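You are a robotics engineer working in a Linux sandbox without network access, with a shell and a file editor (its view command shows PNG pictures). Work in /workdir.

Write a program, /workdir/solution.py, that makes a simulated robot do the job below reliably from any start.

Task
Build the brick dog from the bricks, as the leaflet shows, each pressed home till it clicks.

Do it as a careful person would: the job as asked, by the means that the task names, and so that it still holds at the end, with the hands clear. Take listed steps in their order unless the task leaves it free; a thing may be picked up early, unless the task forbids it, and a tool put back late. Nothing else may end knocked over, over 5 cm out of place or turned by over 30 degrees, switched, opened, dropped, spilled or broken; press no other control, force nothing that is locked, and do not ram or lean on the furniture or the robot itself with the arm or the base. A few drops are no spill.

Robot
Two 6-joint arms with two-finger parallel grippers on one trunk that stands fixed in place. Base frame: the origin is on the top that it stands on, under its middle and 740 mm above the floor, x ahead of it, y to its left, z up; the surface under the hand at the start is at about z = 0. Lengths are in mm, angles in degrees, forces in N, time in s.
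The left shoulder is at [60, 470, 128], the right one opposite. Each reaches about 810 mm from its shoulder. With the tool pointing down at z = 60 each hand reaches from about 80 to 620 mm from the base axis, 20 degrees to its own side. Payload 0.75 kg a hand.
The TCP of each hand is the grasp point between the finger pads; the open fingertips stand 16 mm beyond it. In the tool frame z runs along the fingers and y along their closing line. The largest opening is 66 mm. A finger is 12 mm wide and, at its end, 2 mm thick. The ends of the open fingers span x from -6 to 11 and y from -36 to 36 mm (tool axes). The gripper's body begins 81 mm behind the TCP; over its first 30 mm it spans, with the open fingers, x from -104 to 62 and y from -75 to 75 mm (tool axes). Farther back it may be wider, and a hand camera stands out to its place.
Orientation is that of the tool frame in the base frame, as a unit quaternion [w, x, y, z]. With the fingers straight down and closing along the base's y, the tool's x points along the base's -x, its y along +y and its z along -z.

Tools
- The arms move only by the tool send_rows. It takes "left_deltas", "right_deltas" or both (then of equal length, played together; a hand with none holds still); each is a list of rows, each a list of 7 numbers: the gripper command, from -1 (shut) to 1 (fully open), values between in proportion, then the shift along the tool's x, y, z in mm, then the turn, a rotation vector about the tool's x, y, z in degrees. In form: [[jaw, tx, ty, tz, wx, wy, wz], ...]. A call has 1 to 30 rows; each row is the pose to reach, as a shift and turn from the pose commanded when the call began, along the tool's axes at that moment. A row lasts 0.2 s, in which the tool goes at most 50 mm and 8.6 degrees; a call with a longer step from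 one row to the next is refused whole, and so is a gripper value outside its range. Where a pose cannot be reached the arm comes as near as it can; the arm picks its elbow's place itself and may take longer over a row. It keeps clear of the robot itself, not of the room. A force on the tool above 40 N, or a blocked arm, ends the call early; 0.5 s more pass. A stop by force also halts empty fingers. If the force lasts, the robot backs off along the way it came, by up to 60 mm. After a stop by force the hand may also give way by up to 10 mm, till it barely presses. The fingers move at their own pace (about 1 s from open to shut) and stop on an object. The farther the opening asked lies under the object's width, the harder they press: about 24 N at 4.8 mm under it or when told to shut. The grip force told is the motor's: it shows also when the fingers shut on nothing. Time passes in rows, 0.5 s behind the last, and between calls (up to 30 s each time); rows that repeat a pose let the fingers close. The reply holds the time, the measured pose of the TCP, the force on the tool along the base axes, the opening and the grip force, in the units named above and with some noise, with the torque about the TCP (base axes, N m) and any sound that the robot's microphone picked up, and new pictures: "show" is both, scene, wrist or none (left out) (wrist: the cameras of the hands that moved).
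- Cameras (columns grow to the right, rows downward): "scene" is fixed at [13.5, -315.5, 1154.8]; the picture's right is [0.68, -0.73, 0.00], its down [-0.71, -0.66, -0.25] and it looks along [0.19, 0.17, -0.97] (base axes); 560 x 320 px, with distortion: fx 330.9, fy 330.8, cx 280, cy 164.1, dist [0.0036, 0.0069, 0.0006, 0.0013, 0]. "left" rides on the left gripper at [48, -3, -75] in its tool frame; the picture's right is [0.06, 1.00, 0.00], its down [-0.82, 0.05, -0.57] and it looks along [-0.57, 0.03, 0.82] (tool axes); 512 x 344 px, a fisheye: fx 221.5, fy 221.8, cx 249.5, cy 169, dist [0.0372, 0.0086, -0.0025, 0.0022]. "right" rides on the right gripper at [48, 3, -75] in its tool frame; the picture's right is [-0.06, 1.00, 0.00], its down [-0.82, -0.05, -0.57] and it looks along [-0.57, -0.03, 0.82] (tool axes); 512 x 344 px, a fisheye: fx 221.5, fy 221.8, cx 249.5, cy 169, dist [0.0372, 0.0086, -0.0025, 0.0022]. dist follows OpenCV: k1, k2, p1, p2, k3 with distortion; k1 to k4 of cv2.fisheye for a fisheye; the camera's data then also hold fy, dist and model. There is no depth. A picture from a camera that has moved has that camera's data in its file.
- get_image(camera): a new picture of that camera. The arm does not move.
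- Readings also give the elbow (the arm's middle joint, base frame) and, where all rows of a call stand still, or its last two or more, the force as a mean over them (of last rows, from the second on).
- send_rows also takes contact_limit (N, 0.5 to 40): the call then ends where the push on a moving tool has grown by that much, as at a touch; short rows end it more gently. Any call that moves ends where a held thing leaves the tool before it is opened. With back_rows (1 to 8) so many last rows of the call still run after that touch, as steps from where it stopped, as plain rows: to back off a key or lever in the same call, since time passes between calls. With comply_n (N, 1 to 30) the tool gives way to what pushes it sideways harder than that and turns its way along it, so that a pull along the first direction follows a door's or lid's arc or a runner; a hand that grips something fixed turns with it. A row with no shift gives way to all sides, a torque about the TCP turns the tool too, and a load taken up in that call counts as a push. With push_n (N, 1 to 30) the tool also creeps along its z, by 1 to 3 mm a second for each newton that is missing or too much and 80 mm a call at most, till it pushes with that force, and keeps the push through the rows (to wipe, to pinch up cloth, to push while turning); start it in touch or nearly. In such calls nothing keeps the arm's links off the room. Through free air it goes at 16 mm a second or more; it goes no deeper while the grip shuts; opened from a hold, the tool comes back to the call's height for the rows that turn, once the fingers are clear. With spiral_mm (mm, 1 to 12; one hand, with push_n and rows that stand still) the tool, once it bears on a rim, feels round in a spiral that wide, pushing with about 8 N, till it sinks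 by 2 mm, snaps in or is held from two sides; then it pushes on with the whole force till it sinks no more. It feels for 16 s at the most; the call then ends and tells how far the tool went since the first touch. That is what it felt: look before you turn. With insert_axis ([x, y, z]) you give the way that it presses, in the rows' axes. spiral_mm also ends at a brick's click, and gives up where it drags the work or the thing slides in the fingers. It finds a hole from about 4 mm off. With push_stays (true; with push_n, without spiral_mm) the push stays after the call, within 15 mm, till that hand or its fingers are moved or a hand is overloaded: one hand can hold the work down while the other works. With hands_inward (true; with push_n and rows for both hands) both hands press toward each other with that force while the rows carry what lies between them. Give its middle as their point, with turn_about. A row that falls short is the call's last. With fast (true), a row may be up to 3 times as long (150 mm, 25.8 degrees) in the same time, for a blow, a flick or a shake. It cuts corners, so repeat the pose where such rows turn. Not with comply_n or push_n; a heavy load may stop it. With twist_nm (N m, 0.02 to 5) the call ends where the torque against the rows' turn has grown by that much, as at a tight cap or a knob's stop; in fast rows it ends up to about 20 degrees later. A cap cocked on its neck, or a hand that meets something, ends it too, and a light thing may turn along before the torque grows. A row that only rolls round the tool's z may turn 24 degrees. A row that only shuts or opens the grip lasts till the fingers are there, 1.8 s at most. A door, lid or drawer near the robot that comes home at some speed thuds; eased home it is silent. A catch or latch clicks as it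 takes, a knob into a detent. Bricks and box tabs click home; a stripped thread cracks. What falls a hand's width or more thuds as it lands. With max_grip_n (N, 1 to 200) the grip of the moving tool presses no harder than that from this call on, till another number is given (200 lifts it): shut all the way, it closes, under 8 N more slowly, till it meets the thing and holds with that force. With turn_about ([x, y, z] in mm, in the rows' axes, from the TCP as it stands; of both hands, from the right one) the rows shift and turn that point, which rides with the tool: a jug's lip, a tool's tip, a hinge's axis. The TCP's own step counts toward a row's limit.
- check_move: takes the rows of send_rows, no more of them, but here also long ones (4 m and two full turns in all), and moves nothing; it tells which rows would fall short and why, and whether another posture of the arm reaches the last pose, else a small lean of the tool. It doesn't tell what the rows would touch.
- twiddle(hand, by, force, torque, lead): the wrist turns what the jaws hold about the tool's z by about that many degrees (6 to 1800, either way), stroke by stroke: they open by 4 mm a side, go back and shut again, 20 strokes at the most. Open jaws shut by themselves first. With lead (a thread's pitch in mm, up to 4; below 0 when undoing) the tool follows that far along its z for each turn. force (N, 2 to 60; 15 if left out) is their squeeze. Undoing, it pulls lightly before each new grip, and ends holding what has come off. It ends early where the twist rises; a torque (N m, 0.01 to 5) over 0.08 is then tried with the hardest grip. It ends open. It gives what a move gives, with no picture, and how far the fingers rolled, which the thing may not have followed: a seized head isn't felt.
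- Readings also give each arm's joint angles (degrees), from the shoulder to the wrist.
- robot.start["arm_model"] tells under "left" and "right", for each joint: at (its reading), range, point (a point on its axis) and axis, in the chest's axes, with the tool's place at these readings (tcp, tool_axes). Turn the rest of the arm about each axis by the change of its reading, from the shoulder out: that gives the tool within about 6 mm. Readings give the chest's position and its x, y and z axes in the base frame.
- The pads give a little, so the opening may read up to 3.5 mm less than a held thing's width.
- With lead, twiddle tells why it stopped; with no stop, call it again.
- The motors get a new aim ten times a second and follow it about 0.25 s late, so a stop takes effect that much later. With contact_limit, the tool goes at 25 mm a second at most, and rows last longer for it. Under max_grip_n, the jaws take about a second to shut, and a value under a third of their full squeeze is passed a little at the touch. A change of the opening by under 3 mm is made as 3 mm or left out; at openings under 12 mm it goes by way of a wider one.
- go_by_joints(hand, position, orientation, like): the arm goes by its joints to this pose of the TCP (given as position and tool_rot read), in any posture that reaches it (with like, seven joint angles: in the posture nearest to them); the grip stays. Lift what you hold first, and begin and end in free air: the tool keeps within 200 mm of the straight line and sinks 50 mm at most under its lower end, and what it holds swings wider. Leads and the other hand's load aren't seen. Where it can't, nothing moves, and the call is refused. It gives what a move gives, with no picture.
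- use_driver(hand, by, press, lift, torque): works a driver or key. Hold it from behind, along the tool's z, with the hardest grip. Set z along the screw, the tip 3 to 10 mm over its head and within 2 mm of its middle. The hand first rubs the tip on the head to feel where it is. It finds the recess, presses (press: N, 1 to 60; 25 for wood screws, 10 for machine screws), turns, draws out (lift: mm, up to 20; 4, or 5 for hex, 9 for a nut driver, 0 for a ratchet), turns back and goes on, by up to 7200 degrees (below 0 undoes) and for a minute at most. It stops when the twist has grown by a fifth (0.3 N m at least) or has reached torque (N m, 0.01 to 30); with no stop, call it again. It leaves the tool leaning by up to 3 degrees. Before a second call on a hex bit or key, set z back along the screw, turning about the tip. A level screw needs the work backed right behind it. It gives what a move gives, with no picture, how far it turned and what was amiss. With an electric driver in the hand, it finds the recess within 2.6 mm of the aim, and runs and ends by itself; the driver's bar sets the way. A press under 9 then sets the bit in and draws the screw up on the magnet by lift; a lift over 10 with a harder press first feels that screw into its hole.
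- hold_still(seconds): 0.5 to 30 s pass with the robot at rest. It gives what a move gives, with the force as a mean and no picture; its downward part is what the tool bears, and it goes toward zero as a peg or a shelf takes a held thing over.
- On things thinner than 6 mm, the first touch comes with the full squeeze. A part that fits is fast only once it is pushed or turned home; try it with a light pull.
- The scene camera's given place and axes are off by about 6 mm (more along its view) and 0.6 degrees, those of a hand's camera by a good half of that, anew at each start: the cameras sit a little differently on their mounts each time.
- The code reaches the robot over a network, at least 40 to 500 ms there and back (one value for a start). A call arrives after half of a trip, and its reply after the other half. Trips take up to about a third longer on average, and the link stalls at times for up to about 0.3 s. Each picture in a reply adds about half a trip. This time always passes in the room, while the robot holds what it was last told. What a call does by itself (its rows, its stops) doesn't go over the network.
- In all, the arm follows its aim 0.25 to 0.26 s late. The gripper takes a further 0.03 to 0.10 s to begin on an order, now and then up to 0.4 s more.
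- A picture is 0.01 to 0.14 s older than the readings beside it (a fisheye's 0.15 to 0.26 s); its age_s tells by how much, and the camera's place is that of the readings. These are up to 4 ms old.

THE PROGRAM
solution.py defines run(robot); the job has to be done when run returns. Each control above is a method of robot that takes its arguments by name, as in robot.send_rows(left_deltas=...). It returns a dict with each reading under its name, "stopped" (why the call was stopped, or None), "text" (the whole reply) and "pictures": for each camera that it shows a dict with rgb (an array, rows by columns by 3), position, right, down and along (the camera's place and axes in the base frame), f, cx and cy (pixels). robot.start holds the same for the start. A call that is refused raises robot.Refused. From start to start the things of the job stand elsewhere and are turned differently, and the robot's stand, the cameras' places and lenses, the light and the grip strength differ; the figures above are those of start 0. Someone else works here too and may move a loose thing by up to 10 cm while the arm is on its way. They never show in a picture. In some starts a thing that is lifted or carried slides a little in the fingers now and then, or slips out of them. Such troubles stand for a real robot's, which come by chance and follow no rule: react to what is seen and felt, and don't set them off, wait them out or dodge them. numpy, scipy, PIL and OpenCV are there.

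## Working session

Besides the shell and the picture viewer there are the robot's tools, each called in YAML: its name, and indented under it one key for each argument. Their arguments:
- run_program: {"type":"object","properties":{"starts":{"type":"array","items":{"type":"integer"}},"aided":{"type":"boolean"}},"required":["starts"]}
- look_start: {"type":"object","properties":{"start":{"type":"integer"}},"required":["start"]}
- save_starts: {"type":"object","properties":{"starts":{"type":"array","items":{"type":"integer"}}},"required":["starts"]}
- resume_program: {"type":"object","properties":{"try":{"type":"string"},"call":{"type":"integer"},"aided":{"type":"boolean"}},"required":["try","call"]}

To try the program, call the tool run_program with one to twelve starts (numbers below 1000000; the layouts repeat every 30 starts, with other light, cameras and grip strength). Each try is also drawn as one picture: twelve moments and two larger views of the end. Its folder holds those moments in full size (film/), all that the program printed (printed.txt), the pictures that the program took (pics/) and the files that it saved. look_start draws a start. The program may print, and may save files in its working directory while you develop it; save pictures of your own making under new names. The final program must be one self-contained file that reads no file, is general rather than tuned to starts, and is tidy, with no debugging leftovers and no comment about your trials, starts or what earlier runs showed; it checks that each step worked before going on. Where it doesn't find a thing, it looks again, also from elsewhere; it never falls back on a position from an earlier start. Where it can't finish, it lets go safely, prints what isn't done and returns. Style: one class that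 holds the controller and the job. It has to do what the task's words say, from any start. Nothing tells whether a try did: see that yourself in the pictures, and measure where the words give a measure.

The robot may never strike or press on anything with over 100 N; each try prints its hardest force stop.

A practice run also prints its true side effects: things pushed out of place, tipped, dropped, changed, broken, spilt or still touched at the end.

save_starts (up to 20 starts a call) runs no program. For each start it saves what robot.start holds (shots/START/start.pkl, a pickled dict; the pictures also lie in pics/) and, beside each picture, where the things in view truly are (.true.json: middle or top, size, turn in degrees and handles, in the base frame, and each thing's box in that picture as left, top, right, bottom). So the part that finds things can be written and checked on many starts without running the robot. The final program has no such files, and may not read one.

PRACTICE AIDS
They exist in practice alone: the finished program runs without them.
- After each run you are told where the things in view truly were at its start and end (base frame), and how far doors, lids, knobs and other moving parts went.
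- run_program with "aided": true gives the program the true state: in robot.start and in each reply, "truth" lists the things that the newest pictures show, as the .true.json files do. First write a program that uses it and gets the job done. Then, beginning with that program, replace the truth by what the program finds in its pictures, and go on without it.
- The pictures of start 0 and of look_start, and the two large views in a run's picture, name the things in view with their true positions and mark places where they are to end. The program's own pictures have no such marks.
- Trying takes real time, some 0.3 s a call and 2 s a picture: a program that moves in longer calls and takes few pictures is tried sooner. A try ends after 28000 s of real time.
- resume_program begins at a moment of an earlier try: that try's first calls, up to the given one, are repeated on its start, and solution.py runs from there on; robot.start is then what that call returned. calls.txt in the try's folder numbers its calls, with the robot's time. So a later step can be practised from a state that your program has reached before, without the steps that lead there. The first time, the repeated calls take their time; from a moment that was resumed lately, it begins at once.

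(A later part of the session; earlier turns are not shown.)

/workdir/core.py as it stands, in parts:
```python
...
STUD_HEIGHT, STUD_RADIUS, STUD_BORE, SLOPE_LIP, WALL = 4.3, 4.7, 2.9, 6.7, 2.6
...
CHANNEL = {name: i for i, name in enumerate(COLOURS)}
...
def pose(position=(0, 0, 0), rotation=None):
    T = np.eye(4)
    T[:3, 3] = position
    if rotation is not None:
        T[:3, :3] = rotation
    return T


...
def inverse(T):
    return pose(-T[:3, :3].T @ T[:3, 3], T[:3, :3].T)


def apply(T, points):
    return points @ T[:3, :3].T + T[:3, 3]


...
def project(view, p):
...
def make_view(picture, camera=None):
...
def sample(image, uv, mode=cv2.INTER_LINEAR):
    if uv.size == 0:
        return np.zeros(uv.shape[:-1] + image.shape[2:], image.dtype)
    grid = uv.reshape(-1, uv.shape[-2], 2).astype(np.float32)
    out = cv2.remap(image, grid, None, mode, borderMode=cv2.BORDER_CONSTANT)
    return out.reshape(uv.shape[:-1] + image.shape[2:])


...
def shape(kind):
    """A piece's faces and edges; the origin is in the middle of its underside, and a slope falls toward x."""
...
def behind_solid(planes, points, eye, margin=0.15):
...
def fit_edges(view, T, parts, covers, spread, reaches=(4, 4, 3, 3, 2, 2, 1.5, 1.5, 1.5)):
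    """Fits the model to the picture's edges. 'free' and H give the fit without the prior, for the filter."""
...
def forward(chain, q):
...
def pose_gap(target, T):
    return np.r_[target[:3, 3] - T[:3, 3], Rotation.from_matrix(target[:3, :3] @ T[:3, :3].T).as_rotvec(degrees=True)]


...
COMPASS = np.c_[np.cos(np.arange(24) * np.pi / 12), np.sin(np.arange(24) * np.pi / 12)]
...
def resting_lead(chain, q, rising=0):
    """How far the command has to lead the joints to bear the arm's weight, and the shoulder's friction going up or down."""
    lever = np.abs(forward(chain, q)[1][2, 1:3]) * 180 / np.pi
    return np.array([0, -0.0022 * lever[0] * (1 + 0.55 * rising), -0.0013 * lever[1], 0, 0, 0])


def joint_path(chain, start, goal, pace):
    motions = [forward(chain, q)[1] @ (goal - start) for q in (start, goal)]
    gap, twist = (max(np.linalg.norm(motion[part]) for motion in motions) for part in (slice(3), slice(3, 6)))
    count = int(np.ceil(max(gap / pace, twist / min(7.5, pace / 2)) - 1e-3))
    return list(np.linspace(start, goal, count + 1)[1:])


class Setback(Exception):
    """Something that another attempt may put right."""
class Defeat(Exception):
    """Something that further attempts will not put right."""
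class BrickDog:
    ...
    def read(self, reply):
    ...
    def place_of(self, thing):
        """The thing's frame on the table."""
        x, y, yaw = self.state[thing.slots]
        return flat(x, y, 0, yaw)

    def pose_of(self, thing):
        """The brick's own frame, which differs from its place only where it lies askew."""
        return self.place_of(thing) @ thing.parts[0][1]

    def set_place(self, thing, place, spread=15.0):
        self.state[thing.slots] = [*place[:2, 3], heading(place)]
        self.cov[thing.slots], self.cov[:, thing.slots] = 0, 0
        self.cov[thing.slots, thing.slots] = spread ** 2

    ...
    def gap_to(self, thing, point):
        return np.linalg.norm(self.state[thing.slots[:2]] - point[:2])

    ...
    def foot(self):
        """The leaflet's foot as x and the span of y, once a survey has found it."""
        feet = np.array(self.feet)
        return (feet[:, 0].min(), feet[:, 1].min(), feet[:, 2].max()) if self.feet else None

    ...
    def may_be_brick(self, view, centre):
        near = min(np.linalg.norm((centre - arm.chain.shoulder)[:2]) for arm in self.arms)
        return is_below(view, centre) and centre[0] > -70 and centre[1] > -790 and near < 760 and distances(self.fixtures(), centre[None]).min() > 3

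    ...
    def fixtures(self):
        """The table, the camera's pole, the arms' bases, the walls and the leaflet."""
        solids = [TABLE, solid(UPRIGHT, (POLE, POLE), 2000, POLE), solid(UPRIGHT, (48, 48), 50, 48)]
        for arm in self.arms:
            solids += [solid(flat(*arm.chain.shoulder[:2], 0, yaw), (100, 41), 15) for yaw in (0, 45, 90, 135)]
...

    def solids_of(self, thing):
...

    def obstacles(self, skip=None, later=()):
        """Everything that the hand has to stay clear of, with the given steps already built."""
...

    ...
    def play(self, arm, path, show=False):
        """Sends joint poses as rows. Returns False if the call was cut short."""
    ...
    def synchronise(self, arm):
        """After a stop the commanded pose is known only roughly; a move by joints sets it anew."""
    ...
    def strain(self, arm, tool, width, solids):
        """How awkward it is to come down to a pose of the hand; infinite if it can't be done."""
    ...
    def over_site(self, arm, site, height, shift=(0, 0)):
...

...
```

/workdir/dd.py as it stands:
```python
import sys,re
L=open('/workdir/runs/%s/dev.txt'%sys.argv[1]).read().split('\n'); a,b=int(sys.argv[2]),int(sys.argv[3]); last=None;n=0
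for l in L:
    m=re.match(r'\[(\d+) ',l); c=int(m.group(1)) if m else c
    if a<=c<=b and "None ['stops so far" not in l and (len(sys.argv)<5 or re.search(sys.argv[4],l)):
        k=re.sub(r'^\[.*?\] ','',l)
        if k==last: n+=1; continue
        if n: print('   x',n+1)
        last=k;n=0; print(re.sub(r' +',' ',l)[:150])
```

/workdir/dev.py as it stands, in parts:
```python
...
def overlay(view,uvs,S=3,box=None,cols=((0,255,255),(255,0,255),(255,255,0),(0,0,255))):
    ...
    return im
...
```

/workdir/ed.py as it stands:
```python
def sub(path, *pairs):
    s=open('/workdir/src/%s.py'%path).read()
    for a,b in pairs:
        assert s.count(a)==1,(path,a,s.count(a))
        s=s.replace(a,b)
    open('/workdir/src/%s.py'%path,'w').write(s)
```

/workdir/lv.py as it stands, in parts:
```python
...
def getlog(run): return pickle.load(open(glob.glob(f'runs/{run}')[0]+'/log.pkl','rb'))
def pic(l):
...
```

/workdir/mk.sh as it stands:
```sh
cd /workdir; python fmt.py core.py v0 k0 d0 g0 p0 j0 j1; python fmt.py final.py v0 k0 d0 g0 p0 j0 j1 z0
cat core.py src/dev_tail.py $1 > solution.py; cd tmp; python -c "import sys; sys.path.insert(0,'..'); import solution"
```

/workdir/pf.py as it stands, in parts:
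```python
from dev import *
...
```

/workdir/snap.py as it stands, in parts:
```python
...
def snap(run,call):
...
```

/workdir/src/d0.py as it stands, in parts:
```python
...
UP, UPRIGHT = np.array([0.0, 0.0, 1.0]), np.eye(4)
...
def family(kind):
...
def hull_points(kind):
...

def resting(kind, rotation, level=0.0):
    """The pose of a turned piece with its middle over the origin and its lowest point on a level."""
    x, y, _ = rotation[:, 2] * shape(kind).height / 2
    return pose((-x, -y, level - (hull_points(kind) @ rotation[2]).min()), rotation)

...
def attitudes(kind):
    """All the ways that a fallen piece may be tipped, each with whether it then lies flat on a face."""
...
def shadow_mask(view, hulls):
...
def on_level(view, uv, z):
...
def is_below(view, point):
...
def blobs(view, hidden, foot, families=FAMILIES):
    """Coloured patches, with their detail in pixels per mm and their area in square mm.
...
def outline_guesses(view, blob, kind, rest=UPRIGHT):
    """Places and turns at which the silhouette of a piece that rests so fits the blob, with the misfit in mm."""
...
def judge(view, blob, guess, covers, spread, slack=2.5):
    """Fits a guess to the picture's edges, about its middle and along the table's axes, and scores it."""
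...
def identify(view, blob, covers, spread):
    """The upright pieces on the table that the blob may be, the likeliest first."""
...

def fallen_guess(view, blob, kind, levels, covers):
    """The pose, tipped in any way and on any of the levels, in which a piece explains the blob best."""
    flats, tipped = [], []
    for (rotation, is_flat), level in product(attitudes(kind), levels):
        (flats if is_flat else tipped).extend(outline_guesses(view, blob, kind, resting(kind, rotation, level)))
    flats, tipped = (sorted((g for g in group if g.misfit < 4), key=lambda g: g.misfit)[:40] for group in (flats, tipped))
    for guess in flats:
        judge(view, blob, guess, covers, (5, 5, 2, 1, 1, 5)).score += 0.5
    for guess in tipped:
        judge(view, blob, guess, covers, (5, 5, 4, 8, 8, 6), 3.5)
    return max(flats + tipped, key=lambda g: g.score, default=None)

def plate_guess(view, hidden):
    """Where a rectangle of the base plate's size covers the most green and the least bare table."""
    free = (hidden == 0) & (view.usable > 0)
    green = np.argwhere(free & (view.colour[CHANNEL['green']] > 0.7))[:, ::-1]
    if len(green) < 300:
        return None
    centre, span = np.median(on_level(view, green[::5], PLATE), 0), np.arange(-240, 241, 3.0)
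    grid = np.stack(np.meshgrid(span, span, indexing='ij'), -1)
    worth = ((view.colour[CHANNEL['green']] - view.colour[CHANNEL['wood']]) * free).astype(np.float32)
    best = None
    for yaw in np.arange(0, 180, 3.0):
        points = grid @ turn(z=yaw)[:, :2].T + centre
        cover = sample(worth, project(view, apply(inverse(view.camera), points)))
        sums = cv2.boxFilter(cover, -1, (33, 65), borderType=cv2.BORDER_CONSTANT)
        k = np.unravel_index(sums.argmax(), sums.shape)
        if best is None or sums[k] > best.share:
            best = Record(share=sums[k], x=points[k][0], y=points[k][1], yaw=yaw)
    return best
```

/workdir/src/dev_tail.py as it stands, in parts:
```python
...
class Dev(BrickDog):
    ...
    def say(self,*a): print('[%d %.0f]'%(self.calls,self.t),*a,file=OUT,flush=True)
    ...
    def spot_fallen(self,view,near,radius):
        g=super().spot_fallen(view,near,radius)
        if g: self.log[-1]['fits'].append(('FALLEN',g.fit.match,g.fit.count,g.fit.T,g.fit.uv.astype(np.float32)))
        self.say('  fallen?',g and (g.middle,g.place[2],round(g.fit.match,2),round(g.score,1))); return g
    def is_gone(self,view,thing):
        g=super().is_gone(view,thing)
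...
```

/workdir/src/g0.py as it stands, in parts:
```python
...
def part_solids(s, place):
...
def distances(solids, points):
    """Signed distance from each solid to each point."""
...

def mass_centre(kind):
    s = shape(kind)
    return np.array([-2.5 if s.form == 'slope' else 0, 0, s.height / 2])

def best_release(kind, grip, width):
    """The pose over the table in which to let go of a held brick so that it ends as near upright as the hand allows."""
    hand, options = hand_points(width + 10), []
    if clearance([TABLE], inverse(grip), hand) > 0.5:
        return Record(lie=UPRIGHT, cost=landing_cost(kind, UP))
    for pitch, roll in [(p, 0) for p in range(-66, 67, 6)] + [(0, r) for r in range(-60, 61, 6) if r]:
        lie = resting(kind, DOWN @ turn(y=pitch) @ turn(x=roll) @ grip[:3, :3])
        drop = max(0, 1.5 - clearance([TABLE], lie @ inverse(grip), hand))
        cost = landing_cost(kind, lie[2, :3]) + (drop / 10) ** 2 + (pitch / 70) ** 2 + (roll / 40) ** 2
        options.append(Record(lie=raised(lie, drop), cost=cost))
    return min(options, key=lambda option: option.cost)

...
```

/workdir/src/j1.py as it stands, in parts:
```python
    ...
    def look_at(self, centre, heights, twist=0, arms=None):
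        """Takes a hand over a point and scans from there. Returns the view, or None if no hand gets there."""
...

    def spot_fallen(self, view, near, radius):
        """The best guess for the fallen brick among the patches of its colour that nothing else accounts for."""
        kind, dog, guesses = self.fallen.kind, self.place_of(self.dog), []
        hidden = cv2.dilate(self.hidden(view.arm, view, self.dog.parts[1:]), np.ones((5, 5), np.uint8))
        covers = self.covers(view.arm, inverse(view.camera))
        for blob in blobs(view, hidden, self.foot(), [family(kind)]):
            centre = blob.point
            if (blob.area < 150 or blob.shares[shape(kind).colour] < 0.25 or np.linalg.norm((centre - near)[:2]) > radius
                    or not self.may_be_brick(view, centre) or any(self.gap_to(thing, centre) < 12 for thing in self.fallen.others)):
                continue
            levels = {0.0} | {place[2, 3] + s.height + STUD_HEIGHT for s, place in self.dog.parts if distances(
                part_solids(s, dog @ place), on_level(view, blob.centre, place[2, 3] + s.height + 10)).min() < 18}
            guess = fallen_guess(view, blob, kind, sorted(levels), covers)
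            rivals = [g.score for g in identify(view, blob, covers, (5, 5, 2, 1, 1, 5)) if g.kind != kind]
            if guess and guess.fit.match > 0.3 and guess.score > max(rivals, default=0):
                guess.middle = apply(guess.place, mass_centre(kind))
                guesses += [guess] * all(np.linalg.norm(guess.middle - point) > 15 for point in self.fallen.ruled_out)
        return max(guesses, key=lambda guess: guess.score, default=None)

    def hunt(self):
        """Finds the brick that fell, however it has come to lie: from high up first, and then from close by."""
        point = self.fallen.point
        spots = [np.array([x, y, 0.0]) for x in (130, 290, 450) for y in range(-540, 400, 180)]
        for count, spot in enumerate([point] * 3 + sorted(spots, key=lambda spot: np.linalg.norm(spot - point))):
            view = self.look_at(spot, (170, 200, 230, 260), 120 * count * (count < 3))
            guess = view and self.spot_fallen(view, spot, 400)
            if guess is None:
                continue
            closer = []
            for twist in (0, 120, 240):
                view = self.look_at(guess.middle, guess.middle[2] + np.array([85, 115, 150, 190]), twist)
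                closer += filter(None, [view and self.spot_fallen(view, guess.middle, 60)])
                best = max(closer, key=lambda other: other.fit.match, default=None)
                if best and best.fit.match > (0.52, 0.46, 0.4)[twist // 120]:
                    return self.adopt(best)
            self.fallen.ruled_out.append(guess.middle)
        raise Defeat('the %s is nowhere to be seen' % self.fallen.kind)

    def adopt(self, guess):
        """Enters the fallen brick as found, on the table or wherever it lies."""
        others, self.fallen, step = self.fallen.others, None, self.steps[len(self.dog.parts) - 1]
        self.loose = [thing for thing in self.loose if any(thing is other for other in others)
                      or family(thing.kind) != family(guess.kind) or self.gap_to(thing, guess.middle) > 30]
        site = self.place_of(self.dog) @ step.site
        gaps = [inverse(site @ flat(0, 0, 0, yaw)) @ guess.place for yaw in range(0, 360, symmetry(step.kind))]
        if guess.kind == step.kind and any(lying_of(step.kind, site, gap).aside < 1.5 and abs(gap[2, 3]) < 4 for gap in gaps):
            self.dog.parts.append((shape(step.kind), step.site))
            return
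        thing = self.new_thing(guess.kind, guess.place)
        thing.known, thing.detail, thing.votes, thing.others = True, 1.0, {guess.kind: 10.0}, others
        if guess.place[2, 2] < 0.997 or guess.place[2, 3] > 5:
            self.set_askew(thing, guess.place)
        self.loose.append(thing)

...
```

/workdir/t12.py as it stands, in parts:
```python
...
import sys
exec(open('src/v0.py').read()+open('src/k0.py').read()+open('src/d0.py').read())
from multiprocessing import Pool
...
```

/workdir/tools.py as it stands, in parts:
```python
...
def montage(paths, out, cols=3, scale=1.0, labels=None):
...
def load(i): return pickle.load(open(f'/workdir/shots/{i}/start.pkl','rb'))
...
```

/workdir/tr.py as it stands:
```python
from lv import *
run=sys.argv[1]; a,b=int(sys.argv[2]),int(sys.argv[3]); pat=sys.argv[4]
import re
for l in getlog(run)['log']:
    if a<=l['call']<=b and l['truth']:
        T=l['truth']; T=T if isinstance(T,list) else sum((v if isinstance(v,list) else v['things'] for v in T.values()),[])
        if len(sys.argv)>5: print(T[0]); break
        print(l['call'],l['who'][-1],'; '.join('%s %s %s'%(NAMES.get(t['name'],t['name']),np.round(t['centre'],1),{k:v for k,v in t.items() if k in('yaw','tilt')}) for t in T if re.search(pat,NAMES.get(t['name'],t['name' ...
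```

```bash
cd /workdir && python - <<'E'
from ed import sub
sub('j0',
('''    def follow(self, arm, waypoints, pace=35.0, show=False):
        path = [arm.command]''','''    def has_strayed(self, arm, q):
        """Near its force limit the robot may take the measured pose for its command, and doesn't always say so."""
        gap = pose_gap(forward(arm.chain, q)[0], arm.reading)
        strayed = np.linalg.norm(gap[:3]) > 20 or np.linalg.norm(gap[3:]) > 3.5
        if strayed:
            arm.command, arm.exact = arm.q + resting_lead(arm.chain, arm.q), False
        return strayed

    def follow(self, arm, waypoints, pace=35.0, show=False):
        path = [arm.command]'''),
('''            raise Setback('a move was stopped')

    def load_points''','''            raise Setback('a move was stopped')
        if arm.exact and self.has_strayed(arm, waypoints[-1]):
            raise Setback('the arm is not where it was sent')

    def load_points'''),
('''        if not arm.exact:
            self.synchronise(arm)
''','''        if not arm.exact:
            self.synchronise(arm)
            self.follow(arm, [goal], show=show)
'''))
sub('j1',
('''        self.play(arm, joint_path(arm.chain, arm.command, arm.q + resting_lead(arm.chain, arm.q), 8) or [arm.command])
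        return force
''','''        pressed = arm.q
        self.play(arm, joint_path(arm.chain, arm.command, pressed + resting_lead(arm.chain, pressed), 8) or [arm.command])
        arm.exact &= not self.has_strayed(arm, pressed) and max(force, arm.push) < 35
        return force
'''),
('''            force = max(force, arm.push)
            depth''','''            force = max(force, arm.push)
            depth'''),
('''            aim = 0.7 * COMPASS''','''            if attempt and not self.can_set(arm, site):
                break
            aim = 0.7 * COMPASS'''),
('''            elif self.strain(arm, self.over_site(arm, site, 0), arm.held.width, self.obstacles()) == np.inf:''','''            elif not self.can_set(arm, site):'''),
('''    def bring(self, arm, step, site):''','''    def can_set(self, arm, site):
        return is_level(arm.grip) and self.strain(arm, self.over_site(arm, site, 0), arm.held.width, self.obstacles()) < np.inf

    def bring(self, arm, step, site):'''),
(''' and arm.grip[2, 2] < -0.79 and abs(arm.grip[1, 2]) < 0.07:''',''' and is_level(arm.grip):'''))
sub('g0',('''def landing_cost(kind, up):''','''def is_level(grip):
    """Whether a brick sits in the fingers so that it can be set on studs."""
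    return grip[2, 2] < -0.79 and abs(grip[1, 2]) < 0.07

def landing_cost(kind, up):'''))
sub('dev_tail',('''    def report(self,trouble)''','''    def has_strayed(self,arm,q):
        g=pose_gap(forward(arm.chain,q)[0],arm.reading); r=super().has_strayed(arm,q)
        if np.linalg.norm(g[:3])>12 or np.linalg.norm(g[3:])>2: self.say('  STRAY',r,g,traceback.extract_stack()[-3].name)
        return r
    def report(self,trouble)'''))
E
sh mk.sh; python tr.py 031_start1 393 394 white x; python dd.py 031_start1 0 2000 'DROP|fallen\?|ASKEW|FLIP|DONE|DEFEAT' | cut -c1-130 | head -70
```

```text
[38 103] DROP black slope [130. 80. 122.] [-0.06 -0.97 0.22]
[41 111] fallen? (array([111.04, 10.35, 10.79]), array([-0.7 , -0. , -0.71, 15.84]), 0.51, np.float64(4.4))
[42 116] fallen? (array([110.93, 10.22, 8.35]), array([-0.69, 0. , -0.72, 13.57]), 0.56, np.float64(5.1))
[42 116] plan black slope [110.93 10.22 0. ] left cost 6.9/6.8 (0, 1, 32) ASKEW [-0.69 0. -0.72 13.57]
[49 137] put down black slope ('FLIP', array([-0.7 , 0. , 0.71, 11.26]), 2.8)
[56 161] fallen? (array([133.29, 81.25, 8.26]), array([-0.01, -0. , 1. , -1.37]), 0.59, np.float64(5.0))
[57 165] fallen? (array([133.3 , 80.82, 8.27]), array([-0. , -0. , 1. , -1.34]), 0.65, np.float64(5.9))
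[86 228] DONE 0 black slope pushes 0 pops 0 asks 8
[94 251] DROP orange 2x2 [ 230. -260. 122.] [0.82 0. 0.57]
[96 258] fallen? (array([ 279.41, -222.81, 13.5 ]), array([-0. , -0. , -1. , 23.1]), 0.64, np.float64(5.8))
[97 262] fallen? (array([ 279.37, -222.78, 13.24]), array([ 0.01, -0. , -1. , 22.84]), 0.69, np.float64(6.3))
[97 262] plan orange 2x2 [ 279.37 -222.78 0. ] right cost 26.5/26.5 (1, 1, 16) ASKEW [ 0.01 -0. -1. 22.84]
[104 281] put down orange 2x2 ('FLIP', array([-0.86, 0. , -0.51, 23.48]), 13.1)
[110 300] fallen? (array([ 218.39, -238.64, 12.19]), array([-0.06, 0.07, -1. , 21.75]), 0.69, np.float64(6.0))
[111 303] fallen? (array([ 217.84, -239.53, 12.76]), array([-0.02, 0.02, -1. , 22.36]), 0.69, np.float64(5.8))
[111 303] plan orange 2x2 [ 217.84 -239.53 0. ] right cost 26.5/26.4 (1, -1, -16) ASKEW [-0.02 0.02 -1. 22.36]
[118 323] put down orange 2x2 ('FLIP', array([-0.86, -0. , -0.5 , 23.44]), 13.0)
[124 339] fallen? (array([ 218.06, -281.62, 13.87]), array([-0.03, 0.11, -0.99, 23.41]), 0.76, np.float64(6.7))
[125 343] fallen? (array([ 217.32, -280.83, 12.31]), array([ 0.01, 0.01, -1. , 21.91]), 0.74, np.float64(6.7))
[125 343] plan orange 2x2 [ 217.32 -280.83 0. ] right cost 26.5/26.5 (1, 1, 16) ASKEW [ 0.01 0.01 -1. 21.91]
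[132 362] put down orange 2x2 ('FLIP', array([-0.86, 0. , -0.51, 23.52]), 13.1)
[138 381] fallen? (array([ 220.2 , -235.82, 11.63]), array([-0.25, 0.08, -0.96, 20.88]), 0.71, np.float64(6.1))
[139 384] fallen? (array([ 219.68, -237.45, 10.75]), array([-0.05, 0.1 , -0.99, 20.28]), 0.7, np.float64(6.0))
[139 384] plan orange 2x2 [ 219.68 -237.45 0. ] right cost 26.3/26.3 (0, 1, 16) ASKEW [-0.05 0.1 -0.99 20.28]
[146 404] put down orange 2x2 ('FLIP', array([ 0.02, 0.86, -0.51, 23.71]), 13.1)
[151 418] DEFEAT gave up on the orange 2x2
[162 452] DROP white 1x2 [130. 80. 120.] [ 0.01 -0.99 0.13]
[165 460] fallen? None
   x 6
[173 495] fallen? (array([146.27, 4.51, 19.97]), array([-0.32, 0.65, -0.69, 26.55]), 0.72, np.float64(5.6))
[174 500] fallen? None
   x 4
[184 542] fallen? (array([270.07, 576.64, 17.14]), array([-0.6 , 0.12, -0.79, 24.7 ]), 0.67, np.float64(3.9))
[185 548] fallen? None
   x 10
[202 613] fallen? (array([ 249.15, -464.69, 15.89]), array([-0. , 1. , -0.02, 16.07]), 0.86, np.float64(6.3))
[204 617] fallen? None
   x 7
[218 667] DEFEAT the white 1x2 is nowhere to be seen
[226 692] DROP red round [ 330. -280. 108.] [-0. 0.96 0.29]
[228 697] fallen? None
[229 703] fallen? (array([ 242.78, -332.64, 8.19]), array([-0.01, 0. , 1. , -1.41]), 0.56, np.float64(4.0))
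[230 709] fallen? (array([ 244.53, -331.66, 7.99]), array([-0. , -0. , 1. , -1.61]), 0.56, np.float64(5.5))
[259 779] DONE 3 red round pushes 0 pops 0 asks 16
[276 810] DROP blue plate [130. 80. 108.] [-0. -0.91 0.4 ]
[280 823] fallen? None
[281 829] fallen? (array([144.74, 197.99, 2.3 ]), array([-0.01, -0.01, 1. , -0.9 ]), 0.57, np.float64(5.1))
[282 834] fallen? (array([145.29, 196.91, 3.37]), array([0. , 0. , 1. , 0.17]), 0.48, np.float64(5.3))
[283 840] fallen? (array([144.7 , 197.12, 3.61]), array([0.06, 0.23, 0.97, 0.5 ]), 0.59, np.float64(6.1))
[283 840] plan blue plate [144.7 197.12 0. ] left cost 3.2/1.4 (270, 0, -8, 0) ASKEW [0.06 0.23 0.97 0.5 ]
[368 1083] DEFEAT gave up on the blue plate
[389 1124] DROP white 2x4 [150. 0. 114.] [0.99 0. 0.16]
[393 1137] fallen? (array([129.4 , -17.84, 31.99]), array([-1. , 0.01, 0.06, 31.38]), 0.51, np.float64(4.5))
[394 1141] fallen? None
[396 1150] fallen? (array([168.63, 24.92, 31.28]), array([-0.98, 0.05, -0.17, 32.9 ]), 0.8, np.float64(6.4))
[396 1150] plan white 2x4 [168.63 24.92 0. ] left cost 5.0/4.9 (1, 1, 16) ASKEW [-0.98 0.05 -0.17 32.9 ]
[400 1170] fallen? (array([184.86, 25.86, 17.57]), array([-0.07, 0.27, -0.96, 26.8 ]), 0.59, np.float64(5.2))
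[401 1174] fallen? (array([185.29, 27.37, 13.98]), array([ 0. , 0.01, -1. , 23.58]), 0.61, np.float64(6.1))
[401 1174] plan white 2x4 [185.29 27.37 0. ] left cost 28.7/28.7 (1, 1, 32) ASKEW [ 0. 0.01 -1. 23.58]
[408 1197] put down white 2x4 ('FLIP', array([-0.99, 0. , 0.16, 31.51]), 13.7)
[418 1230] fallen? (array([230.85, 38.23, 17.53]), array([-0.01, -0.03, -1. , 27.12]), 0.59, np.float64(5.2))
[419 1233] fallen? None
   x 3
[424 1260] fallen? (array([ 400.54, -182.88, 29.09]), array([ 0.58, 0.39, -0.71, 35.93]), 0.6, np.float64(4.3))
[426 1270] fallen? None
   x 7
[436 1319] fallen? (array([220.63, 59.22, 37.56]), array([-0.77, 0.64, -0.08, 38.35]), 0.61, np.float64(6.3))
[437 1324] fallen? None
   x 3
[443 1354] fallen? (array([224.88, 24.81, 33.8 ]), array([ 0.58, 0.28, 0.77, 26.43]), 0.83, np.float64(8.7))
```

```bash
cd /workdir && python - <<'E'
from ed import sub
s=open('src/d0.py').read()
a=s.index('def fallen_guess('); b=s.index('def plate_guess(')
s=s[:a]+'''def fallen_guesses(view, blob, kind, levels, may_lean):
    """The poses, on any of the levels, in which a piece explains the blob best."""
    flats, tipped = [], []
    for (rotation, is_flat), level in product(attitudes(kind), levels):
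        if is_flat or may_lean:
            (flats if is_flat else tipped).extend(outline_guesses(view, blob, kind, resting(kind, rotation, level)))
    flats, tipped = (sorted((g for g in group if g.misfit < 5), key=lambda g: g.misfit)[:40] for group in (flats, tipped))
    for guess in flats:
        judge(view, blob, guess, view.covers, (5, 5, 2, 0.5, 0.5, 5)).leans = False
    for guess in tipped:
        judge(view, blob, guess, view.covers, (5, 5, 4, 8, 8, 6), 3.5).leans = True
    return [g for group in (flats, tipped) for g in sorted(group, key=lambda g: -g.score)[:6] if g.fit.match > 0.25]

def colour_share(view, T, kind, covers, colours):
    """How much of a piece is in view, and how much of that has one of the colours. The covers are in its own frame."""
    s, eye = shape(kind), inverse(T)[:3, 3]
    points = np.vstack([(s.edges[0] - mass_centre(kind)) * scale + mass_centre(kind) for scale in (0.3, 0.6, 0.85)])
    uv = project(view, apply(T, points))
    free = sample(view.usable, uv, cv2.INTER_NEAREST) > 0
    for cover, place in covers:
        free &= ~behind_solid(cover.planes, apply(inverse(place), points), apply(inverse(place), eye))
    return free.mean(), sum(sample(view.colour[CHANNEL[c]], uv[free]).sum() for c in colours) / max(free.sum(), 1)

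def agreement(views, guess):
    """How well one pose of a piece fits several pictures; a picture counts as far as it shows the piece."""
    frame = pose(apply(guess.place, mass_centre(guess.kind)))
    parts, total, weight = [(shape(guess.kind), inverse(frame) @ guess.place)], 0, 0
    for view in views:
        T, covers = inverse(view.camera) @ frame, [(c, inverse(frame) @ p) for c, p in view.covers]
        fit = fit_edges(view, T, parts, covers, (0.7, 0.7, 0.7, 0.5, 0.5, 0.5), (4, 3, 2, 1.5, 1.5))
        covers = [(c, inverse(guess.place) @ p) for c, p in view.covers]
        seen, share = colour_share(view, fit.T @ parts[0][1], guess.kind, covers, family(guess.kind))
        total, weight = total + seen * fit.match * min(1, share / 0.8), weight + seen
    return total / max(weight, 1.7)

'''+s[b:]
open('src/d0.py','w').write(s)
s=open('src/j1.py').read()
a=s.index('    def spot_fallen('); b=s.index('    def adopt(')
s=s[:a]+'''    def spot_fallen(self, view, near, radius):
        """Guesses for the fallen brick among the patches of its colour that nothing else accounts for."""
        kind, dog, guesses = self.fallen.kind, self.place_of(self.dog), []
        others = [thing for thing in self.loose if any(thing is other for other in self.fallen.others)]
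        hulls = [apply(self.pose_of(thing), hull_points(thing.kind)) for thing in others]
        hidden = cv2.dilate(self.hidden(view.arm, view, self.dog.parts[1:]) | shadow_mask(view, hulls), np.ones((5, 5), np.uint8))
        view.covers = self.covers(view.arm, inverse(view.camera))
        view.covers += [(shape(thing.kind), self.pose_of(thing)) for thing in others if self.gap_to(thing, near) < 100]
        props = self.fixtures()[1:] + [body for thing in others + [self.dog] for body in self.solids_of(thing)]
        for blob in blobs(view, hidden, self.foot(), [family(kind)]):
            centre = blob.point
            if (blob.area < 150 or blob.cut > 0.6 or blob.shares[shape(kind).colour] < 0.12 or not self.may_be_brick(view, centre)
                    or np.linalg.norm((centre - near)[:2]) > radius):
                continue
            levels = {0.0} | {place[2, 3] + s.height + STUD_HEIGHT for s, place in self.dog.parts if distances(
                part_solids(s, dog @ place), on_level(view, blob.centre, place[2, 3] + s.height + 10)).min() < 18}
            may_lean = len(levels) > 1 or distances(props, centre[None]).min() < shape(kind).half.max() + 8
            rival = max((g.fit.match for g in identify(view, blob, view.covers, (5, 5, 2, 1, 1, 5)) if g.kind != kind), default=0)
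            guesses += [g for g in fallen_guesses(view, blob, kind, sorted(levels), may_lean) if g.fit.match > rival - 0.03]
        return guesses

    def confirm(self, guess):
        """Looks at a guess from close by and from three sides. Returns the pose that all the pictures bear out, if any."""
        middle, views, guesses = middle_of(guess), [], [guess]
        for twist in (0, 120, 240):
            view = self.look_at(middle, middle[2] + np.array([85, 115, 150, 190]), twist)
            if view:
                views.append(view)
                guesses += self.spot_fallen(view, middle, 50)
        worth, best = max(((agreement(views, g) - 0.03 * g.leans, g) for g in guesses), key=lambda pair: pair[0])
        return best if worth > 0.36 else None

    def hunt(self):
        """Finds the brick that fell, however it has come to lie: from high up first, and then from close by."""
        point, ruled_out = self.fallen.point, self.fallen.ruled_out
        spots = [np.array([x, y, 0.0]) for x in (130, 290, 450) for y in range(-540, 400, 180)]
        for count, spot in enumerate([point] * 3 + sorted(spots, key=lambda spot: np.linalg.norm(spot - point))):
            view = self.look_at(spot, (170, 200, 230, 260), 120 * count * (count < 3))
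            guesses = self.spot_fallen(view, spot, 300) if view else []
            for guess in sorted(guesses, key=lambda g: np.linalg.norm(middle_of(g) - point) / 100 - g.score):
                if guess.fit.match > 0.33 and all(np.linalg.norm((middle_of(guess) - p)[:2]) > 25 for p in ruled_out):
                    found = self.confirm(guess)
                    if found:
                        return self.adopt(found)
                    ruled_out.append(middle_of(guess))
        raise Defeat('the %s is nowhere to be seen' % self.fallen.kind)

'''+s[b:]
s=s.replace("self.gap_to(thing, guess.middle) > 30","self.gap_to(thing, middle_of(guess)) > 30")
open('src/j1.py','w').write(s)
s=open('src/g0.py').read()
a=s.index('def mass_centre('); b=s.index('def best_release(')
s=s[:a]+s[b:]
open('src/g0.py','w').write(s)
sub('d0',('''def resting(kind''','''def mass_centre(kind):
    s = shape(kind)
    return np.array([-2.5 if s.form == 'slope' else 0, 0, 0.55 * s.height + 1.4])

def middle_of(guess):
    return apply(guess.place, mass_centre(guess.kind))

def resting(kind'''))
sub('dev_tail',('''        g=super().spot_fallen(view,near,radius)
        if g: self.log[-1]['fits'].append(('FALLEN',g.fit.match,g.fit.count,g.fit.T,g.fit.uv.astype(np.float32)))
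        self.say('  fallen?',g and (g.middle,g.place[2],round(g.fit.match,2),round(g.score,1))); return g
''','''        G=super().spot_fallen(view,near,radius); g=max(G,key=lambda g:g.score,default=None)
        if g: self.log[-1]['fits'].append(('FALLEN',g.fit.match,g.fit.count,g.fit.T,g.fit.uv.astype(np.float32)))
        self.say('  fallen?',len(G),*((middle_of(g),g.place[2],round(g.fit.match,2),round(g.score,1)) if g else ())); return G
    def confirm(self,guess):
        g=super().confirm(guess); self.say('CONFIRM',middle_of(guess),*((middle_of(g),g.place[2],g.leans) if g else ('NO',))); return g
'''))
E
sh mk.sh; cat > hb.py <<'E'
from snap import *
def hunts(run):
    L=getlog(run)['log']; H=[]; last=False
    for i,l in enumerate(L):
        h=bool(l['fallen']) and 'hunt' in l['who']
        if h and not last: H.append([])
        if h: H[-1].append(l)
        last=h
    return H
def view_of(J,l):
    arm=J.arms[l['hand']=='right']; arm.q=l['q']; arm.width=l['width']; arm.held=None
    J.tool=lambda a,q=None,T=l['camera']@inverse(arm.mount):T
    J.set_place(J.dog,l['dog'][0]); v=make_view(pic(l),l['camera']); v.arm=arm; return v
if __name__=='__main__':
  import io,contextlib
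  R=[]
  for run in sys.argv[1:]:
    for h in hunts(run):
        with contextlib.redirect_stdout(io.StringIO()): J=snap(run,h[0]['call']-1)
        if not J.fallen: print('no fallen',h[0]['call']); continue
        t=time.time(); V=[];G=[]
        for l in h[:8]:
            v=view_of(J,l); g=J.spot_fallen(v,J.fallen.point,300); V.append(v); G+=g
        C=[]
        for g in sorted(G,key=lambda g:-g.score):
            for c in C:
                if np.linalg.norm(middle_of(c[0])[:2]-middle_of(g)[:2])<30: c.append(g); break
            else: C.append([g])
        print(run,h[0]['call'],len(h),J.fallen.kind,J.fallen.point[:2].round(),'%.0fs'%(time.time()-t))
        for c in C:
            m=middle_of(c[0]); W=sorted((v for v in V if is_below(v,m)),key=lambda v:np.linalg.norm(v.camera[:3,3]-m))[:3]
            A=sorted(((agreement(W,g),g) for g in c),key=lambda p:-p[0]+.03*p[1].leans); a,g=A[0]
            o=[b for b,x in A if x.place[2,:3]@g.place[2,:3]<.9 and abs(x.place[2,2]-g.place[2,2])>.3]
            if a>.2: print('    ',middle_of(g).round(),g.place[2,:3],'lean' if g.leans else '','agree %.2f next %.2f'%(a,max(o,default=0)),'views',len(W),'d',round(np.linalg.norm(W[0].camera[:3,3]-m)))
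            if a>.2:
                f=fit_edges(W[0],inverse(W[0].camera)@g.place,[(shape(g.kind),UPRIGHT)],[],(.3,)*6,(2,)); u=project(W[0],apply(inverse(W[0].camera),m)).clip((45,45),(467,299))
                R.append((overlay(W[0],[f.uv[::2]],2,(u[0]-45,u[1]-45,u[0]+45,u[1]+45)),'%s %d %.2f'%(run[9:],h[0]['call'],a)))
  pickle.dump(R,open('tmp/hb_%s.pkl'%sys.argv[1],'wb'))
E
export OMP_NUM_THREADS=1 OPENBLAS_NUM_THREADS=1; (python hb.py 031_start1 031_start12 > tmp/h1.txt 2>&1 & python hb.py 031_start16 031_start23 > tmp/h2.txt 2>&1; wait); cat tmp/h1.txt tmp/h2.txt | sed 's/  */ /g'
```

```text
031_start1 41 2 black slope [131. 78.] 1s
 [112. 11. 7.] [-0.7 0. -0.71] agree 0.52 next 0.33 views 2 d 165
031_start1 56 2 black slope [130. 80.] 1s
 [133. 81. 10.] [-0. -0. 1.] agree 0.62 next 0.40 views 2 d 165
031_start1 96 2 orange 2x2 [ 231. -260.] 0s
 [ 279. -223. 11.] [ 0. -0. -1.] agree 0.50 next 0.41 views 2 d 166
031_start1 110 2 orange 2x2 [ 230. -260.] 0s
 [ 218. -239. 11.] [ 0. 0. -1.] agree 0.44 next 0.34 views 2 d 167
031_start1 124 2 orange 2x2 [ 230. -260.] 0s
 [ 217. -281. 10.] [ 0. 0. -1.] agree 0.52 next 0.38 views 2 d 166
031_start1 138 2 orange 2x2 [ 230. -260.] 0s
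 [ 219. -238. 10.] [ 0. -0. -1.] agree 0.42 next 0.31 views 2 d 164
031_start1 165 30 white 1x2 [130. 77.] 2s
 [145. -4. 10.] [-1. -0. 0.] agree 0.73 next 0.32 views 3 d 179
031_start1 228 3 red round [ 333. -278.] 1s
 [ 245. -332. 10.] [-0. -0. 1.] agree 0.53 next 0.00 views 3 d 160
031_start1 280 4 blue plate [130. 80.] 0s
 [145. 197. 5.] [0. 0. 1.] agree 0.50 next 0.49 views 3 d 162
031_start1 393 3 white 2x4 [151. -2.] 1s
 [186. 28. 11.] [ 0. -0. -1.] agree 0.57 next 0.43 views 3 d 182
031_start1 400 2 white 2x4 [169. 25.] 0s
 [185. 26. 10.] [-0. -0. -1.] agree 0.54 next 0.50 views 2 d 174
031_start1 418 28 white 2x4 [190. 60.] 2s
 [231. 38. 13.] [ 0. 0. -1.] agree 0.59 next 0.51 views 3 d 169
031_start1 468 2 white 2x4 [277. 477.] 1s
 [275. 589. 32.] [-1. -0. 0.02] agree 0.35 next 0.30 views 2 d 169
 [332. 485. 14.] [ 0. 1. -0.] agree 0.23 next 0.23 views 2 d 210
 [338. 596. 12.] [ 0. -0. 1.] agree 0.20 next 0.18 views 2 d 198
031_start1 471 3 white 2x4 [330. 592.] 1s
 [262. 591. 11.] [ 0. -0.01 -1. ] agree 0.34 next 0.26 views 3 d 173
 [329. 591. 33.] [-1. 0. 0.01] agree 0.21 next 0.20 views 3 d 171
 [336. 483. 15.] [-0. 0. -1.] agree 0.29 next 0.00 views 3 d 208
031_start12 38 30 black slope [ 392. -359.] 1s
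 [ 181. -178. 23.] [-0.11 0.81 0.58] lean agree 0.29 next 0.16 views 3 d 237
031_start12 90 2 orange 2x2 [ 351. -118.] 0s
 [ 310. -184. 9.] [-0. 0. -1.] agree 0.36 next 0.24 views 2 d 171
031_start12 104 2 orange 2x2 [ 350. -120.] 0s
 [ 369. -109. 10.] [-0. 0. -1.] agree 0.64 next 0.47 views 2 d 173
031_start12 119 2 orange 2x2 [ 350. -120.] 0s
 [ 368. -108. 10.] [-0. 0. -1.] agree 0.61 next 0.46 views 2 d 173
031_start12 136 2 orange 2x2 [ 350. -120.] 0s
 [ 379. -101. 10.] [-0. 0. -1.] agree 0.55 next 0.43 views 2 d 171
031_start12 160 2 white 1x2 [311. -18.] 0s
 [350. 113. 8.] [-1. 0. -0.] agree 0.56 next 0.29 views 2 d 178
 [480. 156. 19.] [ 0.73 0.68 -0.12] lean agree 0.37 next 0.31 views 2 d 230
031_start12 178 2 white 1x2 [310. -20.] 0s
 [305. -20. 11.] [0. 0. 1.] agree 0.53 next 0.52 views 2 d 169
031_start12 214 2 red round [310. -18.] 1s
 [292. -39. 10.] [-0. -0. -1.] agree 0.59 next 0.00 views 2 d 161
031_start12 234 2 red round [310. -20.] 1s
 [311. -9. 10.] [ 0. -0. -1.] agree 0.67 next 0.00 views 2 d 176
031_start12 249 2 red round [310. -20.] 1s
 [297. -29. 13.] [-1. 0. 0.01] agree 0.63 next 0.00 views 2 d 167
031_start12 267 2 red round [310. -20.] 1s
 [308. -18. 11.] [-0. 0. 1.] agree 0.60 next 0.50 views 2 d 169
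031_start12 291 2 blue plate [ 291. -419.] 0s
 [ 409. -400. 3.] [-0. 0. 1.] agree 0.64 next 0.54 views 2 d 165
031_start12 339 2 blue plate [ 369. -379.] 0s
 [ 367. -381. 5.] [-0. 0. 1.] agree 0.64 next 0.59 views 2 d 168
031_start12 374 40 white 2x4 [ 312. -480.] 6s
 [ 428. -477. 13.] [-0. -0. 1.] agree 0.71 next 0.62 views 3 d 158
 [ 383. -483. 11.] [-0. 0. -1.] agree 0.71 next 0.46 views 3 d 188
031_start12 492 2 white 2x4 [224. 434.] 1s
 [293. 542. 9.] [ 0. -0. -1.] agree 0.20 next 0.18 views 2 d 200
 [215. 530. 32.] [-1. -0. -0.] agree 0.25 next 0.00 views 2 d 171
031_start16 37 8 black slope [ 91. -177.] 2s
 [268. -83. 21.] [-0. 0. 1.] agree 0.55 next 0.49 views 3 d 173
031_start16 92 4 orange 2x2 [ 89. -218.] 1s
 [ 201. -110. 29.] [-1. -0.01 -0.05] lean agree 0.58 next 0.31 views 3 d 177
031_start16 110 2 orange 2x2 [ 110. -180.] 0s
 [ 96. -180. 13.] [-0. 0. 1.] agree 0.54 next 0.50 views 2 d 169
031_start16 181 3 white 1x2 [131. 18.] 1s
 [119. 131. 8.] [-1. 0. 0.] agree 0.64 next 0.32 views 3 d 183
031_start16 199 2 white 1x2 [130. 20.] 0s
 [130. 22. 9.] [-1. 0. 0.] agree 0.67 next 0.38 views 2 d 177
031_start16 216 2 white 1x2 [130. 20.] 0s
 [139. 24. 12.] [-0. -0. 1.] agree 0.72 next 0.65 views 2 d 174
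031_start16 271 2 red round [ 90. -221.] 1s
 [142. -21. 8.] [-0. -0. -1.] agree 0.47 next 0.36 views 2 d 178
031_start16 290 2 red round [130. 20.] 1s
 [118. 2. 9.] [ 0. -0. -1.] agree 0.60 next 0.00 views 2 d 176
031_start16 309 2 red round [130. 20.] 1s
 [141. 25. 14.] [-0.5 0.87 0. ] agree 0.59 next 0.00 views 2 d 176
031_start16 325 3 red round [ 90. -180.] 1s
 [ 90. -174. 11.] [-0. -0. 1.] agree 0.48 next 0.46 views 3 d 166
031_start16 383 2 blue plate [ 92. -217.] 0s
 [ 140. -238. 4.] [-0. 0. 1.] agree 0.52 next 0.50 views 2 d 170
031_start16 468 2 white 2x4 [ 351. -279.] 0s
 [ 385. -256. 33.] [-1. -0. 0.06] agree 0.54 next 0.50 views 2 d 168
031_start16 489 2 white 2x4 [ 382. -246.] 0s
 [ 387. -257. 33.] [-1. -0. 0.05] agree 0.58 next 0.47 views 2 d 151
031_start16 492 2 white 2x4 [ 386. -255.] 0s
 [ 386. -258. 32.] [-1. -0. 0.02] agree 0.58 next 0.47 views 2 d 150
031_start16 510 2 white 2x4 [ 389. -255.] 0s
 [ 385. -262. 33.] [-1. -0. 0.05] agree 0.57 next 0.46 views 2 d 147
031_start23 35 2 black slope [ 91. 121.] 1s
 [95. 27. 8.] [-0.71 -0. -0.71] agree 0.57 next 0.43 views 2 d 168
031_start23 53 2 black slope [ 90. 120.] 1s
 [ 85. 118. 12.] [ 0. -0. 1.] agree 0.61 next 0.41 views 2 d 164
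031_start23 93 2 orange 2x2 [ 89. -117.] 0s
 [104. 25. 11.] [ 0. -0. 1.] agree 0.63 next 0.52 views 2 d 168
031_start23 147 2 white 1x2 [173. -79.] 0s
 [176. -93. 8.] [-1. -0. 0.] agree 0.69 next 0.00 views 2 d 169
031_start23 169 2 white 1x2 [ 150. -100.] 0s
 [ 147. -105. 12.] [ 0. 0. -1.] agree 0.53 next 0.49 views 2 d 180
031_start23 278 24 red round [ 151. -218.] 1s
031_start23 326 2 blue plate [ 352. -479.] 0s
 [ 473. -476. 6.] [ 0. -0. -1.] agree 0.56 next 0.39 views 2 d 172
031_start23 344 2 blue plate [ 430. -480.] 0s
 [ 455. -496. 2.] [ 0. 0. -1.] agree 0.62 next 0.43 views 2 d 168
031_start23 362 2 blue plate [ 430. -480.] 0s
 [ 459. -495. 3.] [ 0. 0. -1.] agree 0.63 next 0.44 views 2 d 165
031_start23 378 2 blue plate [ 430. -480.] 0s
 [ 441. -485. 2.] [ 0. 0. -1.] agree 0.65 next 0.44 views 2 d 163
031_start23 408 12 white 2x4 [ 372. -399.] 1s
 [ 428. -427. 12.] [-0. -0. 1.] agree 0.58 next 0.49 views 3 d 186
 [ 264. -325. 28.] [-0.97 0.07 -0.22] lean agree 0.31 next 0.00 views 3 d 168
031_start23 424 9 white 2x4 [214. -95.] 2s
 [212. -86. 32.] [0.98 0.18 0.03] lean agree 0.30 next 0.30 views 3 d 158
```

```bash
cd /workdir && cat > hm.py <<'E'
from dev import *
R=pickle.load(open('tmp/hb_031_start1.pkl','rb'))+pickle.load(open('tmp/hb_031_start16.pkl','rb'))
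montage([cv2.resize(r[0],(150,150)) for r in R],'tmp/a.png',10,labels=[r[1] for r in R])
E
python hm.py
```

```text
(no output)
```

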